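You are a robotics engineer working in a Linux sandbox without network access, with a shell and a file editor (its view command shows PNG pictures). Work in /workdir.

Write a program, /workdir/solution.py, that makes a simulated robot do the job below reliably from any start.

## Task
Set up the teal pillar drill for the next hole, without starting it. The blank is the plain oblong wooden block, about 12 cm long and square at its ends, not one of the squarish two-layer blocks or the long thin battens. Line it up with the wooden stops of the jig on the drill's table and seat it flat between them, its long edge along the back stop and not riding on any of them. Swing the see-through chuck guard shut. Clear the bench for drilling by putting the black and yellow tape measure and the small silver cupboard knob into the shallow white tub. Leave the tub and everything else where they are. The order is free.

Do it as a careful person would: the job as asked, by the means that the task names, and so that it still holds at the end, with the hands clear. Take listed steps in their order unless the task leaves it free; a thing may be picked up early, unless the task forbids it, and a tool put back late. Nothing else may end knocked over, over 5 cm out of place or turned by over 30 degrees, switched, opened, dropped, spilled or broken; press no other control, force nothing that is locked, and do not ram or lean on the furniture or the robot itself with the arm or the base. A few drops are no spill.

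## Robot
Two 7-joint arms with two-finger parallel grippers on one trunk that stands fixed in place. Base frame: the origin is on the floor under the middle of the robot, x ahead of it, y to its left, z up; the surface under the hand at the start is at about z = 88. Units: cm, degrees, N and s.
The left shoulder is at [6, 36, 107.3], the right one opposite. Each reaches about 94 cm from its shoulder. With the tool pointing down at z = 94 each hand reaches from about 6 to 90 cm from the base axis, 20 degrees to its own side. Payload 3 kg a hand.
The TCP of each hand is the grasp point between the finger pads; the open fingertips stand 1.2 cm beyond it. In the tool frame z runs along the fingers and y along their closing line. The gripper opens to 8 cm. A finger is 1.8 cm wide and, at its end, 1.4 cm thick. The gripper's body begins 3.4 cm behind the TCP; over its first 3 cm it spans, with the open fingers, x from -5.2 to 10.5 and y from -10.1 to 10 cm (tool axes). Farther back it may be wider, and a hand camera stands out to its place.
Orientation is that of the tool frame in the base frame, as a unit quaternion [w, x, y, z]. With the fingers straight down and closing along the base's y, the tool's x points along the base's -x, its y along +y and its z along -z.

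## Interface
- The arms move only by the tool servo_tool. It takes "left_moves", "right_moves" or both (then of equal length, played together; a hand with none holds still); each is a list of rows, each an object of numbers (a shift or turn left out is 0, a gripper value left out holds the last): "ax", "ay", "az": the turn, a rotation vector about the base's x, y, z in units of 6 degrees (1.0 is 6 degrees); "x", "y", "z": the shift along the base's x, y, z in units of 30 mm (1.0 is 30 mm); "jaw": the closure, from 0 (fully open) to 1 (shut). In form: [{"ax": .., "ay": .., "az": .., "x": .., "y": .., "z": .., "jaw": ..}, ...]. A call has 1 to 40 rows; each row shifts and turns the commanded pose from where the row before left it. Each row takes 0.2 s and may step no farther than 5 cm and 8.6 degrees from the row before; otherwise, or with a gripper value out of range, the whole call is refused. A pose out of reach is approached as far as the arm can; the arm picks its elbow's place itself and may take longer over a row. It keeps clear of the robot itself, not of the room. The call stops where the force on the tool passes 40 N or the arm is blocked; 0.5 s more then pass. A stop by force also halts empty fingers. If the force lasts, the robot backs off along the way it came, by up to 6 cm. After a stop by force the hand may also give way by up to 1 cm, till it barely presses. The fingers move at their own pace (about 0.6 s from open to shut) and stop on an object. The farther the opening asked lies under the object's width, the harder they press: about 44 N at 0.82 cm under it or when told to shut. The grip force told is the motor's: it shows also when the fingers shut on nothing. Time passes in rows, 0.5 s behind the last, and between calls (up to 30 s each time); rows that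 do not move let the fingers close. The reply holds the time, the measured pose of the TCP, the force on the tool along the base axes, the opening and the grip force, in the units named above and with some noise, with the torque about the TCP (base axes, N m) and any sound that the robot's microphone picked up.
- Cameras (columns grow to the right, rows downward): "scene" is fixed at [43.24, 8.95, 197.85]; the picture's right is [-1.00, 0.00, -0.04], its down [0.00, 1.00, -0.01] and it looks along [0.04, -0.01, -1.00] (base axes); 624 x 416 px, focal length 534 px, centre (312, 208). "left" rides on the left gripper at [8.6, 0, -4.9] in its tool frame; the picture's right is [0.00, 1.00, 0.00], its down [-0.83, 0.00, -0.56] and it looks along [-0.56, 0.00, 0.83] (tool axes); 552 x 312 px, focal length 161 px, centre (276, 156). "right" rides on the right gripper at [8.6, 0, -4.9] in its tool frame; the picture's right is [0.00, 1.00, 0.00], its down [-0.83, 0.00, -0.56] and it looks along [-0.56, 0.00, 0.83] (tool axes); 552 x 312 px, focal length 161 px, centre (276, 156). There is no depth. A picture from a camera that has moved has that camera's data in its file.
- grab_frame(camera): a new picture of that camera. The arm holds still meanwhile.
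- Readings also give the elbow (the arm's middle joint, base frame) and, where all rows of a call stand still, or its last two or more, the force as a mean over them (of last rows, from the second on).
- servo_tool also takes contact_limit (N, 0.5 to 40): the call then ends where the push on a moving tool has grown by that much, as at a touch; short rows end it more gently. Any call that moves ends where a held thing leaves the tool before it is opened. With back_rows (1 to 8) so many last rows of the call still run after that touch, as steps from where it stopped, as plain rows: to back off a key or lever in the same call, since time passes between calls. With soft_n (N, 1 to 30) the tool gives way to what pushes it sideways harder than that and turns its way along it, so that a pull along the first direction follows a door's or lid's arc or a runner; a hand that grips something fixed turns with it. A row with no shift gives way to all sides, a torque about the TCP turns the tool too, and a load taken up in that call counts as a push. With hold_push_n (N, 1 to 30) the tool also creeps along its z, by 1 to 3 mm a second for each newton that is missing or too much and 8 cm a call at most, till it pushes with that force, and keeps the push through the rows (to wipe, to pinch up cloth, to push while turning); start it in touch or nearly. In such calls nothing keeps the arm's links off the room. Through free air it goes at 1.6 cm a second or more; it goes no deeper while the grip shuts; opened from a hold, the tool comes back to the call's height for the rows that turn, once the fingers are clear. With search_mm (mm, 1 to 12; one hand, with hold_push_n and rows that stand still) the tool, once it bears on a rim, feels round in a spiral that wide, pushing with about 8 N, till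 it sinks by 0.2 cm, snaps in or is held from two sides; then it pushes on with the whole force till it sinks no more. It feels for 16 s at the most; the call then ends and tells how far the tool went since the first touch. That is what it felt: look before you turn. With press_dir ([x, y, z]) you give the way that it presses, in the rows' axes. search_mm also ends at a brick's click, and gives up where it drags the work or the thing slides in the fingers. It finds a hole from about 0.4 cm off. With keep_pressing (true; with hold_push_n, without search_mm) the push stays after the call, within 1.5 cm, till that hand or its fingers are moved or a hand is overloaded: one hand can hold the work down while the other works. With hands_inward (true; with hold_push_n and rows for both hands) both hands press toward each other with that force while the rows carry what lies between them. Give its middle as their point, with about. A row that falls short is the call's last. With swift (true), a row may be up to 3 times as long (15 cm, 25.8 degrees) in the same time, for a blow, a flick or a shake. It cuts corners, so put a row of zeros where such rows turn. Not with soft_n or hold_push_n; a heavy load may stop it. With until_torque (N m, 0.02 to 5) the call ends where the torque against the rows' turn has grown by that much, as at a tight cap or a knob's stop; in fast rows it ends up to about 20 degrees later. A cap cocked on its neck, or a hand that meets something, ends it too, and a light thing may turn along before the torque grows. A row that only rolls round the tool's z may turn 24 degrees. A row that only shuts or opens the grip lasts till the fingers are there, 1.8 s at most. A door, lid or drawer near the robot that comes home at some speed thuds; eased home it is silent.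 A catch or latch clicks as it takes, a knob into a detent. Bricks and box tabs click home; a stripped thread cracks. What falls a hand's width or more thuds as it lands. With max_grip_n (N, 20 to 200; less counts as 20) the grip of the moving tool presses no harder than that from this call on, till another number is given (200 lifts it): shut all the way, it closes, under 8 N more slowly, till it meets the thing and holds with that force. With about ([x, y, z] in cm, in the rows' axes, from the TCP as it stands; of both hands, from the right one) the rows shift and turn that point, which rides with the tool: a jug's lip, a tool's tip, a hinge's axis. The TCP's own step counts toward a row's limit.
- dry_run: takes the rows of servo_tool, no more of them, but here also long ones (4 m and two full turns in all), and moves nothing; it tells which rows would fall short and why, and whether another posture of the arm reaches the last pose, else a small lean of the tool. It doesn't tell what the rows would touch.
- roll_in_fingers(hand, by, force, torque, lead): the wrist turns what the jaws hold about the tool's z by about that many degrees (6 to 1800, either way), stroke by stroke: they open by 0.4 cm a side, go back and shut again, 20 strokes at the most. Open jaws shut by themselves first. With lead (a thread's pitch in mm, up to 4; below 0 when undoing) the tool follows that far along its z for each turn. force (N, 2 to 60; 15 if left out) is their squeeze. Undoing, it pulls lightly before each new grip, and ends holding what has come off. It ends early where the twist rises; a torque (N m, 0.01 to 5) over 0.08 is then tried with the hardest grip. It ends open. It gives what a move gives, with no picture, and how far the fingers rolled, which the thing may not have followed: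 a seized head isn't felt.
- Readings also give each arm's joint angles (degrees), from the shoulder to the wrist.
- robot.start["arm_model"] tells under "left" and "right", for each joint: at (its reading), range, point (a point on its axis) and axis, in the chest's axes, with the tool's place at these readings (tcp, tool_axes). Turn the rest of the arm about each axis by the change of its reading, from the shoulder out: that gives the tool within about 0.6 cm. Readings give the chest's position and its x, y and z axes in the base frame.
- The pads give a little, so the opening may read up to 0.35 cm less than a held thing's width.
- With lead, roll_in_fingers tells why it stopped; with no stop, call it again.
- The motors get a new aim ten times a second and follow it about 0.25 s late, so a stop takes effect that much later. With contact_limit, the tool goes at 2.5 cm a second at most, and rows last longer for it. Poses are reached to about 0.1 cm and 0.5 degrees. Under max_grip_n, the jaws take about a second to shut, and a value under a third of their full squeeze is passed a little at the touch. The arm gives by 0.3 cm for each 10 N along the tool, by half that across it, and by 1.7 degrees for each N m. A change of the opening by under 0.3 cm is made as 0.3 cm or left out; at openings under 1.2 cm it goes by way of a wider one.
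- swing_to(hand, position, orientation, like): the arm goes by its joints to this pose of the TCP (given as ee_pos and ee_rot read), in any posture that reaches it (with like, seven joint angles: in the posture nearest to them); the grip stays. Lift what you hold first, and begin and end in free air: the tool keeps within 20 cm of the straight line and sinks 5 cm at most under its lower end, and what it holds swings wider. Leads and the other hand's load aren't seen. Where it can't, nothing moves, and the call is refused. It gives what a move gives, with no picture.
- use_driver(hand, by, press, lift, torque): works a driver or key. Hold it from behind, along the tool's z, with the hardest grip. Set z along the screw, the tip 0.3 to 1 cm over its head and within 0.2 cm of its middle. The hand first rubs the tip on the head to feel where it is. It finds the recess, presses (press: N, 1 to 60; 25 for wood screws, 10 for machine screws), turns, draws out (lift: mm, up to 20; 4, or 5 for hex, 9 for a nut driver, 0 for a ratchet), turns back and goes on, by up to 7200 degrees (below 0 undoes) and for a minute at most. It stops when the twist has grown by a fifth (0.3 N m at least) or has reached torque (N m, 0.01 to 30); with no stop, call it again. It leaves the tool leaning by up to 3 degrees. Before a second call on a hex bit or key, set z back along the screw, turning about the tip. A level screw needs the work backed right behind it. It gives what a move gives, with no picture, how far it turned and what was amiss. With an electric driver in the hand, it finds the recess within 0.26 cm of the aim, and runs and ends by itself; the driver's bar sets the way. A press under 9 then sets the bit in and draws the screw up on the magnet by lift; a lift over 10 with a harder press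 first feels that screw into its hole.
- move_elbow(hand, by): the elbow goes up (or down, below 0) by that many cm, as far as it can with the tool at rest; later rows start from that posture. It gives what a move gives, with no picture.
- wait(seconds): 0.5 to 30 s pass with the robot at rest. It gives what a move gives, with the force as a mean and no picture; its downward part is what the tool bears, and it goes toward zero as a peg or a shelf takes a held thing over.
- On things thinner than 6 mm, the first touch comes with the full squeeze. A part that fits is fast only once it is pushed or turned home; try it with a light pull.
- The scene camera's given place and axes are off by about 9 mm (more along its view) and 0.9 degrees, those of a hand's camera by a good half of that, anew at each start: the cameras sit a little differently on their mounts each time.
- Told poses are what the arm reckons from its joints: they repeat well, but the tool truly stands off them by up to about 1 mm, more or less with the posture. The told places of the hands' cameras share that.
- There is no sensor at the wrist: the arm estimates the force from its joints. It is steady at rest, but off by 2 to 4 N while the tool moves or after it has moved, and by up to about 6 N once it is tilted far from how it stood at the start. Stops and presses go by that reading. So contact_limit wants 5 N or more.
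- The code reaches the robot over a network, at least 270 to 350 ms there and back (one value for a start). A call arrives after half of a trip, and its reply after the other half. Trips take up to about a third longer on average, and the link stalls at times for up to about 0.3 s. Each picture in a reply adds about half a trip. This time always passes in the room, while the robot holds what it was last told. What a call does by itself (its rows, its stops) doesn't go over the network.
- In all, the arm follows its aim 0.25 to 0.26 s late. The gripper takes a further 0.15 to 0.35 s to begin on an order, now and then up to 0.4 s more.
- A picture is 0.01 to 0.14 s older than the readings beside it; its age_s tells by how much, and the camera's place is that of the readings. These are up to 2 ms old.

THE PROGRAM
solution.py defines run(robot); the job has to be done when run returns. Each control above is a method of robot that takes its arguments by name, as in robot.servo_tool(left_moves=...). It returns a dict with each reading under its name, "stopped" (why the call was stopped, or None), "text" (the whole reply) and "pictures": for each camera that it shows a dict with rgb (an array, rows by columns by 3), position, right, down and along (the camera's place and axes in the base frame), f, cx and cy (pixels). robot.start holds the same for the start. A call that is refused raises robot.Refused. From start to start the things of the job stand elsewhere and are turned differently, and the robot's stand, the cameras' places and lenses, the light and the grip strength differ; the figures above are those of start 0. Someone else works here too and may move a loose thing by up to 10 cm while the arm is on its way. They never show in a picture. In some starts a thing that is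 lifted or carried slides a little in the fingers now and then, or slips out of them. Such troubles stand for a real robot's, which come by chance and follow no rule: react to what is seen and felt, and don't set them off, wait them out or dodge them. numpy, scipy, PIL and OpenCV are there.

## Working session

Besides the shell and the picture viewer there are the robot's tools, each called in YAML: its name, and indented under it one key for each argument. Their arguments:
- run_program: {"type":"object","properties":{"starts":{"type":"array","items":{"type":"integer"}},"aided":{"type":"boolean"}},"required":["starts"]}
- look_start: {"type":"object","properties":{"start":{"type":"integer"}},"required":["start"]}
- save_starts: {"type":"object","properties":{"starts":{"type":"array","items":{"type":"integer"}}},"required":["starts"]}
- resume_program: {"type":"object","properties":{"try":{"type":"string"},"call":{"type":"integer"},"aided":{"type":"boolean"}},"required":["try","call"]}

Start 0 reads:
t: 0.0
left_ee_pos: [41.58, 25.06, 139.85]
left_ee_rot: [0.0, 0.0, 1.0, 0.0]
left_ft_force: [0.0, 0.0, 0.0]
left_moment: [0.0, 0.0, 0.0]
left_grip_width: 8.0
left_grip_force: 0.1
left_joint angles: [11.5, -23.2, 3.7, 93.0, 1.5, 110.2, 15.4]
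left_elbow: [1.09, 36.49, 139.61]
right_ee_pos: [46.24, -14.64, 134.27]
right_ee_rot: [0.001, 0.0, 1.0, 0.001]
right_ft_force: [0.0, 0.0, 0.0]
right_moment: [0.0, 0.0, 0.0]
right_grip_width: 8.0
right_grip_force: 0.0
right_joint angles: [13.4, -14.2, 11.8, 93.5, 3.0, 100.3, 25.4]
right_elbow: [5.7, -34.29, 139.9]
chest position: [-0.01, -0.0, 107.29]
chest axes: [[1.0, -0.0004, 0.0], [0.0004, 1.0, 0.0], [0.0, 0.0, 1.0]]
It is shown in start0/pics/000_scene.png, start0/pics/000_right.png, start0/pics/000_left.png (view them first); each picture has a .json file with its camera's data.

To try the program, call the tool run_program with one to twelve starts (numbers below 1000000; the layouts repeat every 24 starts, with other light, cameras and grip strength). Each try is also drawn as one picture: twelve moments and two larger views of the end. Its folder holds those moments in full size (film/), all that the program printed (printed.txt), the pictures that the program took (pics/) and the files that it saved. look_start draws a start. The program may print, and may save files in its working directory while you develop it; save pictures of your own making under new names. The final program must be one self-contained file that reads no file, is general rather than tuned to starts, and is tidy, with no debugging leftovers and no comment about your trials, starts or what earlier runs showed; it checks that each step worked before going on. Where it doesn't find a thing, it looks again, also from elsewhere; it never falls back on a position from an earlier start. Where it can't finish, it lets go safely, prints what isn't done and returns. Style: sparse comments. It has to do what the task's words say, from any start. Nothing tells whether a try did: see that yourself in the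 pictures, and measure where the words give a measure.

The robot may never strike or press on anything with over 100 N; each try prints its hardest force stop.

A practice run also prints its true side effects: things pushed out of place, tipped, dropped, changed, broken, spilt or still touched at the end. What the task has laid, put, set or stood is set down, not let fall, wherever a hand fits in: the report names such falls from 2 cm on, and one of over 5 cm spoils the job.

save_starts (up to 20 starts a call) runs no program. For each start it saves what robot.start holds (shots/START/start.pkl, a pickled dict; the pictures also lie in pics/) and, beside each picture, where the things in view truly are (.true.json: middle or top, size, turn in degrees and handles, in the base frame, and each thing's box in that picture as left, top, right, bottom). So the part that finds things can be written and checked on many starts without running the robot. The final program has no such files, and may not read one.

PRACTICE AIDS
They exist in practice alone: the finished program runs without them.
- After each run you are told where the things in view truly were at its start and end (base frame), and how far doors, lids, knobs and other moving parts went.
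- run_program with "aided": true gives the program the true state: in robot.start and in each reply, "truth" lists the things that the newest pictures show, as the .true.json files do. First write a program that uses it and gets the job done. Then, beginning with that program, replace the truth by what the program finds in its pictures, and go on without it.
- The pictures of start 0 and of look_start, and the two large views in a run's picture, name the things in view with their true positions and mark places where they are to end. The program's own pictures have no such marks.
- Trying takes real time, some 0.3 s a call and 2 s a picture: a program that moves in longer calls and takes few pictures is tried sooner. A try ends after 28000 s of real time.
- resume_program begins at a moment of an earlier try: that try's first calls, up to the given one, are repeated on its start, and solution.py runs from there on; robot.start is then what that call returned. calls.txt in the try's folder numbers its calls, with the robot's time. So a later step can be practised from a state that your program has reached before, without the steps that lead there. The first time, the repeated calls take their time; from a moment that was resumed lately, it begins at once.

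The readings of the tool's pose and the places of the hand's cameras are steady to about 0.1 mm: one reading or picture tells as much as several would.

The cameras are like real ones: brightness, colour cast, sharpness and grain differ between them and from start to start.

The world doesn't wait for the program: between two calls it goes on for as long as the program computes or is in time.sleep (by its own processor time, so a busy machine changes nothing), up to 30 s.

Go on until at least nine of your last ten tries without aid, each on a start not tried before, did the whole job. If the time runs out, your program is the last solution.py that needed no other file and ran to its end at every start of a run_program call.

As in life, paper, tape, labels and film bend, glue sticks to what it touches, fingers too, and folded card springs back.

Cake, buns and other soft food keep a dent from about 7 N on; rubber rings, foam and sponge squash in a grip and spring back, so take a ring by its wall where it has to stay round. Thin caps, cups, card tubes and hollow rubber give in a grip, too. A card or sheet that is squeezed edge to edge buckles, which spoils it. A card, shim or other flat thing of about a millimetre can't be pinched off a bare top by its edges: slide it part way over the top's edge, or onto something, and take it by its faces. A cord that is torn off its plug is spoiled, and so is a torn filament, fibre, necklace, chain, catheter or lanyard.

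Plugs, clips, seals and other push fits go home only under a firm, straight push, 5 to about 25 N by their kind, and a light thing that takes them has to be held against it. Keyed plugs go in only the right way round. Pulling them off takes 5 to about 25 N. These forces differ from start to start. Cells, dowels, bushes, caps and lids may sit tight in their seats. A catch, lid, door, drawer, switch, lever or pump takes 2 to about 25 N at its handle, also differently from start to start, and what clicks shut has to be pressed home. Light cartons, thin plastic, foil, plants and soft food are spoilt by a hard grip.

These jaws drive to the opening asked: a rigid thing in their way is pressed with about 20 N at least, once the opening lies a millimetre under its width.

```bash
cd /workdir; ls -laR . | head -50; cat start0/pics/*.json
```

```text
.:
total 16
drwxr-xr-x  4 agent agent 4096 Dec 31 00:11 .
drwxr-xr-x 22 root  root  4096 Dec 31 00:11 ..
drwxr-xr-x  2 agent agent 4096 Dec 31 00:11 pics
drwxr-xr-x  3 agent agent 4096 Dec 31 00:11 start0

./pics:
total 8
drwxr-xr-x 2 agent agent 4096 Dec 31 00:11 .
drwxr-xr-x 4 agent agent 4096 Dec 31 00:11 ..

./start0:
total 12
drwxr-xr-x 3 agent agent 4096 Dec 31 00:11 .
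drwxr-xr-x 4 agent agent 4096 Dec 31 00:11 ..
drwxr-xr-x 2 agent agent 4096 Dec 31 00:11 pics

./start0/pics:
total 988
drwxr-xr-x 2 agent agent   4096 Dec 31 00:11 .
drwxr-xr-x 3 agent agent   4096 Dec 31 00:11 ..
-rw-r--r-- 1 agent agent    192 Jan  1  1970 000_left.json
-rw-r--r-- 1 agent agent 304107 Jan  1  1970 000_left.png
-rw-r--r-- 1 agent agent    193 Jan  1  1970 000_right.json
-rw-r--r-- 1 agent agent 274584 Jan  1  1970 000_right.png
-rw-r--r-- 1 agent agent    195 Jan  1  1970 000_scene.json
-rw-r--r-- 1 agent agent 405328 Jan  1  1970 000_scene.png
{"position": [32.99, 25.05, 144.78], "right": [0.0001, 1.0, 0.0013], "down": [0.8269, -0.0008, 0.5623], "along": [0.5623, 0.001, -0.8269], "f": 161.4, "cx": 276.0, "cy": 156.0, "age_s": 0.104}{"position": [37.63, -14.59, 139.19], "right": [0.0001, 1.0, 0.002], "down": [0.8259, -0.0013, 0.5638], "along": [0.5638, 0.0016, -0.8259], "f": 161.4, "cx": 276.0, "cy": 156.0, "age_s": 0.111}{"position": [43.24, 8.95, 197.85], "right": [-0.9992, 0.0004, -0.0404], "down": [0.0007, 1.0, -0.0078], "along": [0.0404, -0.0078, -0.9992], "f": 534.0, "cx": 312.0, "cy": 208.0, "age_s": 0.105}
```

View /workdir/start0/pics/000_scene.png

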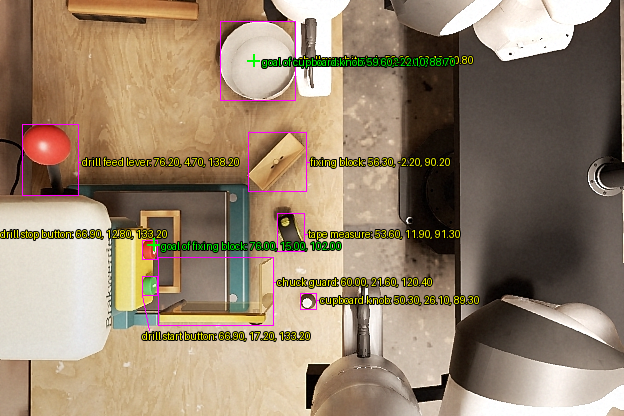

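View /workdir/start0/pics/000_right.png

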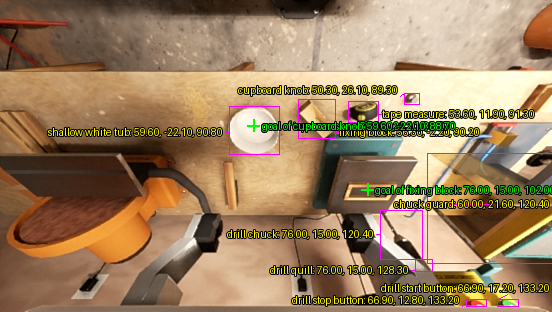

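View /workdir/start0/pics/000_left.png

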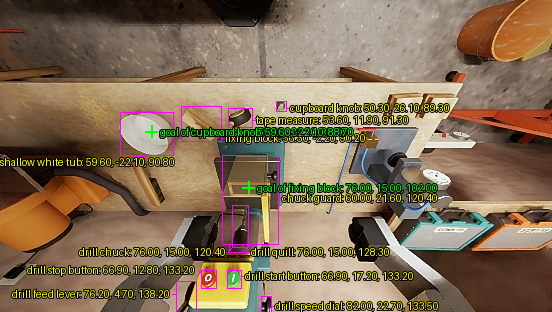

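save_starts:
  starts: [0,1,2,3,4,5,6,7,8,9,10,11]

```text
shots/0: start.pkl, pics/000_scene.true.json, pics/000_right.true.json, pics/000_left.true.json
shots/1: start.pkl, pics/000_scene.true.json, pics/000_right.true.json, pics/000_left.true.json
shots/2: start.pkl, pics/000_scene.true.json, pics/000_right.true.json, pics/000_left.true.json
shots/3: start.pkl, pics/000_scene.true.json, pics/000_right.true.json, pics/000_left.true.json
shots/4: start.pkl, pics/000_scene.true.json, pics/000_right.true.json, pics/000_left.true.json
shots/5: start.pkl, pics/000_scene.true.json, pics/000_right.true.json, pics/000_left.true.json
shots/6: start.pkl, pics/000_scene.true.json, pics/000_right.true.json, pics/000_left.true.json
shots/7: start.pkl, pics/000_scene.true.json, pics/000_right.true.json, pics/000_left.true.json
shots/8: start.pkl, pics/000_scene.true.json, pics/000_right.true.json, pics/000_left.true.json
shots/9: start.pkl, pics/000_scene.true.json, pics/000_right.true.json, pics/000_left.true.json
shots/10: start.pkl, pics/000_scene.true.json, pics/000_right.true.json, pics/000_left.true.json
shots/11: start.pkl, pics/000_scene.true.json, pics/000_right.true.json, pics/000_left.true.json
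```

```bash
cd /workdir; nproc; free -g; python3 -c "import numpy, scipy, cv2, PIL, sys; print(sys.version, numpy.__version__, scipy.__version__, cv2.__version__, PIL.__version__)"; pip list 2>/dev/null
```

```text
2
               total        used        free      shared  buff/cache   available
Mem:               3           0           3           0           0           3
Swap:              0           0           0
3.13.15 (main, Aug  5 2026, 12:25:43) [GCC 15.3.0] 2.3.5 1.16.1 4.12.0 12.3.0
```

```bash
cd /workdir; ls -R shots/0; cat shots/0/pics/000_scene.true.json; echo; cat shots/0/pics/000_left.true.json; echo; python3 -c "
import pickle
d=pickle.load(open('shots/0/start.pkl','rb'))
for k,v in d.items():
    if k=='pictures':
        for c,p in v.items(): print(c,{kk:(vv if kk!='rgb' else vv.shape) for kk,vv in p.items()})
    else: print(k,':',v)
"
```

```text
shots/0:
pics
start.pkl

shots/0/pics:
000_left.json
000_left.png
000_left.true.json
000_right.json
000_right.png
000_right.true.json
000_scene.json
000_scene.png
000_scene.true.json
{"time_s": 0.0, "things": [{"name": "fixing block", "centre": [56.3, -2.2, 90.2], "size": [12.0, 4.4, 4.4], "yaw": 45.0, "tilt": 0, "foot_top_z": [88.0, 92.4], "box": [248, 132, 306, 191]}, {"name": "drill jig", "top": [76.0, 15.0, 102.0], "size": [12.4, 4.8], "yaw": -90.0}, {"name": "chuck guard", "centre": [60.0, 21.6, 120.4], "handles": [[56.2, 24.4, 118.0]], "moves": "turns", "axis": [0.0, 0.0, -1.0], "pivot": [68.7, 22.5, 88.0], "now": 90.0, "shut_open": [0.0, 100.0], "box": [158, 257, 273, 325]}, {"name": "tape measure", "centre": [53.6, 11.9, 91.3], "size": [7.2, 3.2, 6.7], "yaw": -70.0, "tilt": 1, "foot_top_z": [88.0, 94.7], "box": [277, 213, 304, 251]}, {"name": "shallow white tub", "centre": [59.6, -22.1, 90.8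], "size": [15.6, 14.8, 5.6], "yaw": -9.0, "tilt": 0, "foot_top_z": [88.0, 93.6], "box": [220, 21, 295, 100]}, {"name": "cupboard knob", "centre": [50.3, 26.1, 89.3], "size": [3.4, 3.4, 2.7], "yaw": 32.0, "tilt": 0, "foot_top_z": [88.0, 90.7], "box": [300, 293, 316, 309]}, {"name": "drill start button", "centre": [66.9, 17.2, 133.2], "moves": "slides", "axis": [1.0, 0.0, 0.0], "now": -0.0, "shut_open": [0.0, 0.4], "box": [142, 276, 157, 295]}, {"name": "drill stop button", "centre": [66.9, 12.8, 133.2], "moves": "slides", "axis": [1.0, 0.0, 0.0], "now": -0.0, "shut_open": [0.0, 0.4], "box": [142, 240, 157, 259]}, {"name": "drill feed lever", "centre": [76.2, 4.7, 138.2], "handles": [[72.0, 1.7, 147.0]], "moves": "turns", "axis": [0.0, -1.0, 0.0], "pivot": [79.0, 8.7, 132.0], "now": -0.0, "shut_open": [0.0, 95.0], "box": [22, 124, 78, 195]}, {"name": "drill quill", "centre": [76.0, 15.0, 128.3], "moves": "slides", "axis": [0.0, 0.0, -1.0], "now": -0.0, "shut_open": [0.0, 6.5]}, {"name": "drill chuck", "centre": [76.0, 15.0, 120.4], "moves": "turns", "axis": [0.0, 0.0, -1.0], "pivot": [76.0, 15.0, 118.0], "now": 0.0, "shut_open": [0.0, 360.0]}, {"name": "drill speed dial", "centre": [82.0, 22.7, 133.5], "handles": [[82.0, 23.0, 133.5]], "moves": "turns", "axis": [0.0, -1.0, 0.0], "pivot": [82.0, 21.2, 133.5], "now": 0.0, "shut_open": [0.0, 90.0]}]}
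{"time_s": 0.0, "things": [{"name": "fixing block", "centre": [56.3, -2.2, 90.2], "size": [12.0, 4.4, 4.4], "yaw": 45.0, "tilt": 0, "foot_top_z": [88.0, 92.4], "box": [181, 106, 221, 141]}, {"name": "drill jig", "top": [76.0, 15.0, 102.0], "size": [12.4, 4.8], "yaw": -90.0}, {"name": "chuck guard", "centre": [60.0, 21.6, 120.4], "handles": [[56.2, 24.4, 118.0]], "moves": "turns", "axis": [0.0, 0.0, -1.0], "pivot": [68.7, 22.5, 88.0], "now": 90.0, "shut_open": [0.0, 100.0], "box": [222, 155, 278, 244]}, {"name": "tape measure", "centre": [53.6, 11.9, 91.3], "size": [7.2, 3.2, 6.7], "yaw": -70.0, "tilt": 1, "foot_top_z": [88.0, 94.7], "box": [228, 108, 252, 127]}, {"name": "shallow white tub", "centre": [59.6, -22.1, 90.8], "size": [15.6, 14.8, 5.6], "yaw": -9.0, "tilt": 0, "foot_top_z": [88.0, 93.6], "box": [120, 112, 173, 155]}, {"name": "cupboard knob", "centre": [50.3, 26.1, 89.3], "size": [3.4, 3.4, 2.7], "yaw": 32.0, "tilt": 0, "foot_top_z": [88.0, 90.7], "box": [276, 101, 286, 111]}, {"name": "drill start button", "centre": [66.9, 17.2, 133.2], "moves": "slides", "axis": [1.0, 0.0, 0.0], "now": -0.0, "shut_open": [0.0, 0.4], "box": [227, 270, 241, 288]}, {"name": "drill stop button", "centre": [66.9, 12.8, 133.2], "moves": "slides", "axis": [1.0, 0.0, 0.0], "now": -0.0, "shut_open": [0.0, 0.4], "box": [201, 270, 216, 288]}, {"name": "drill feed lever", "centre": [76.2, 4.7, 138.2], "handles": [[72.0, 1.7, 147.0]], "moves": "turns", "axis": [0.0, -1.0, 0.0], "pivot": [79.0, 8.7, 132.0], "now": -0.0, "shut_open": [0.0, 95.0], "box": [176, 281, 196, 312]}, {"name": "drill quill", "centre": [76.0, 15.0, 128.3], "moves": "slides", "axis": [0.0, 0.0, -1.0], "now": -0.0, "shut_open": [0.0, 6.5], "box": [229, 244, 247, 252]}, {"name": "drill chuck", "centre": [76.0, 15.0, 120.4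], "moves": "turns", "axis": [0.0, 0.0, -1.0], "pivot": [76.0, 15.0, 118.0], "now": 0.0, "shut_open": [0.0, 360.0], "box": [232, 205, 248, 247]}, {"name": "drill speed dial", "centre": [82.0, 22.7, 133.5], "handles": [[82.0, 23.0, 133.5]], "moves": "turns", "axis": [0.0, -1.0, 0.0], "pivot": [82.0, 21.2, 133.5], "now": 0.0, "shut_open": [0.0, 90.0], "box": [261, 296, 271, 312]}]}
stopped : None
text : t: 0.0
left_ee_pos: [41.58, 25.06, 139.85]
left_ee_rot: [0.0, 0.0, 1.0, 0.0]
left_ft_force: [0.0, 0.0, 0.0]
left_moment: [0.0, 0.0, 0.0]
left_grip_width: 8.0
left_grip_force: 0.1
left_joint angles: [11.5, -23.2, 3.7, 93.0, 1.5, 110.2, 15.4]
left_elbow: [1.09, 36.49, 139.61]
right_ee_pos: [46.24, -14.64, 134.27]
right_ee_rot: [0.001, 0.0, 1.0, 0.001]
right_ft_force: [0.0, 0.0, 0.0]
right_moment: [0.0, 0.0, 0.0]
right_grip_width: 8.0
right_grip_force: 0.0
right_joint angles: [13.4, -14.2, 11.8, 93.5, 3.0, 100.3, 25.4]
right_elbow: [5.7, -34.29, 139.9]
chest position: [-0.01, -0.0, 107.29]
chest axes: [[1.0, -0.0004, 0.0], [0.0004, 1.0, 0.0], [0.0, 0.0, 1.0]]
t : 0.0
left_ee_pos : [41.58, 25.06, 139.85]
left_ee_rot : [0.0, 0.0, 1.0, 0.0]
left_ft_force : [0.0, 0.0, 0.0]
left_moment : [0.0, 0.0, 0.0]
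left_grip_width : 8.0
left_grip_force : 0.1
left_joint angles : [11.5, -23.2, 3.7, 93.0, 1.5, 110.2, 15.4]
left_elbow : [1.09, 36.49, 139.61]
right_ee_pos : [46.24, -14.64, 134.27]
right_ee_rot : [0.001, 0.0, 1.0, 0.001]
right_ft_force : [0.0, 0.0, 0.0]
right_moment : [0.0, 0.0, 0.0]
right_grip_width : 8.0
right_grip_force : 0.0
right_joint angles : [13.4, -14.2, 11.8, 93.5, 3.0, 100.3, 25.4]
right_elbow : [5.7, -34.29, 139.9]
chest position : [-0.01, -0.0, 107.29]
chest axes : [[1.0, -0.0004, 0.0], [0.0004, 1.0, 0.0], [0.0, 0.0, 1.0]]
scene {'position': array([ 43.24,   8.95, 197.85]), 'right': array([-9.992e-01,  4.000e-04, -4.040e-02]), 'down': array([ 7.0e-04,  1.0e+00, -7.8e-03]), 'along': array([ 0.0404, -0.0078, -0.9992]), 'f': 534.0, 'cx': 312.0, 'cy': 208.0, 'age_s': 0.105, 'rgb': (416, 624, 3)}
right {'position': array([ 37.63, -14.59, 139.19]), 'right': array([1.e-04, 1.e+00, 2.e-03]), 'down': array([ 0.8259, -0.0013,  0.5638]), 'along': array([ 0.5638,  0.0016, -0.8259]), 'f': 161.4, 'cx': 276.0, 'cy': 156.0, 'age_s': 0.111, 'rgb': (312, 552, 3)}
left {'position': array([ 32.99,  25.05, 144.78]), 'right': array([1.0e-04, 1.0e+00, 1.3e-03]), 'down': array([ 8.269e-01, -8.000e-04,  5.623e-01]), 'along': array([ 0.5623,  0.001 , -0.8269]), 'f': 161.4, 'cx': 276.0, 'cy': 156.0, 'age_s': 0.104, 'rgb': (312, 552, 3)}
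arm_model : {'left': {'at': [11.55, -23.17, 3.65, 92.96, 1.51, 110.17, 15.4], 'range': [[-164.0, 164.0], [-99.0, 99.0], [-164.0, 164.0], [6.0, 174.0], [-164.0, 164.0], [-33.0, 179.0], [-209.0, 119.0]], 'point': [[6.0, 36.0, 0.0], [6.0, 36.0, 0.0], [-6.18, 38.49, 29.05], [1.13, 36.46, 32.29], [33.08, 27.41, 53.27], [33.08, 27.41, 53.27], [41.56, 25.07, 42.56]], 'axis': [[0.0, 0.0, -1.0], [0.2002, 0.9798, 0.0], [0.3855, -0.0788, -0.9193], [0.2571, 0.9661, 0.0251], [-0.9049, 0.2498, -0.3446], [0.266, 0.964, 0.0004], [0.0001, -0.0004, 1.0]], 'slides': [False, False, False, False, False, False, False], 'tcp': [41.56, 25.08, 32.56], 'tool_axes': [[-1.0, 0.0004, 0.0001], [0.0004, 1.0, 0.0004], [-0.0001, 0.0004, -1.0]]}, 'right': {'at': [13.38, -14.21, 11.83, 93.5, 2.96, 100.3, 25.39], 'range': [[-164.0, 164.0], [-99.0, 99.0], [-164.0, 164.0], [6.0, 174.0], [-164.0, 164.0], [-33.0, 179.0], [-209.0, 119.0]], 'point': [[6.0, -36.0, 0.0], [6.0, -36.0, 0.0], [-1.55, -37.79, 30.63], [5.68, -34.34, 32.62], [38.27, -18.41, 47.66], [38.27, -18.41, 47.66], [46.24, -14.62, 36.97]], 'axis': [[0.0, 0.0, 1.0], [-0.2313, 0.9729, 0.0], [-0.2388, -0.0568, 0.9694], [-0.4197, 0.9063, -0.0503], [0.8886, 0.4216, 0.1807], [-0.4287, 0.9034, 0.0004], [0.0016, 0.0012, -1.0]], 'slides': [False, False, False, False, False, False, False], 'tcp': [46.26, -14.61, 26.97], 'tool_axes': [[-1.0, 0.0001, -0.0016], [0.0001, 1.0, 0.0012], [0.0016, 0.0012, -1.0]]}}
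```

save_starts:
  starts: [12,13,14,15,16,17,18,19,20,21,22,23]

```text
shots/12: start.pkl, pics/000_scene.true.json, pics/000_right.true.json, pics/000_left.true.json
shots/13: start.pkl, pics/000_scene.true.json, pics/000_right.true.json, pics/000_left.true.json
shots/14: start.pkl, pics/000_scene.true.json, pics/000_right.true.json, pics/000_left.true.json
shots/15: start.pkl, pics/000_scene.true.json, pics/000_right.true.json, pics/000_left.true.json
shots/16: start.pkl, pics/000_scene.true.json, pics/000_right.true.json, pics/000_left.true.json
shots/17: start.pkl, pics/000_scene.true.json, pics/000_right.true.json, pics/000_left.true.json
shots/18: start.pkl, pics/000_scene.true.json, pics/000_right.true.json, pics/000_left.true.json
shots/19: start.pkl, pics/000_scene.true.json, pics/000_right.true.json, pics/000_left.true.json
shots/20: start.pkl, pics/000_scene.true.json, pics/000_right.true.json, pics/000_left.true.json
shots/21: start.pkl, pics/000_scene.true.json, pics/000_right.true.json, pics/000_left.true.json
shots/22: start.pkl, pics/000_scene.true.json, pics/000_right.true.json, pics/000_left.true.json
shots/23: start.pkl, pics/000_scene.true.json, pics/000_right.true.json, pics/000_left.true.json
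```

```bash
cd /workdir; mkdir -p dev view; cat > dev/mont.py <<'E'
import sys, cv2, numpy as np
def mont(files, cols, scale=1.0, out='view/m.png', labels=None):
    ims=[cv2.imread(f) if isinstance(f,str) else f for f in files]
    ims=[cv2.resize(i,None,fx=scale,fy=scale,interpolation=cv2.INTER_CUBIC if scale>1 else cv2.INTER_AREA) for i in ims]
    h=max(i.shape[0] for i in ims); w=max(i.shape[1] for i in ims)
    rows=(len(ims)+cols-1)//cols
    M=np.zeros((rows*h,cols*w,3),np.uint8)
    for k,i in enumerate(ims):
        M[k//cols*h:k//cols*h+i.shape[0],k%cols*w:k%cols*w+i.shape[1]]=i
        if labels: cv2.putText(M,str(labels[k]),(k%cols*w+3,k//cols*h+16),0,0.55,(255,0,255),2)
    cv2.imwrite(out,M)
if __name__=='__main__':
    mont(sys.argv[4:],int(sys.argv[2]),float(sys.argv[3]),sys.argv[1])
E
python3 dev/mont.py view/a.png 1 2.4 shots/0/pics/000_scene.png; python3 dev/mont.py view/b.png 1 2.8 shots/0/pics/000_right.png;python3 dev/mont.py view/c.png 1 2.8 shots/0/pics/000_left.png
```

```text
(no output)
```

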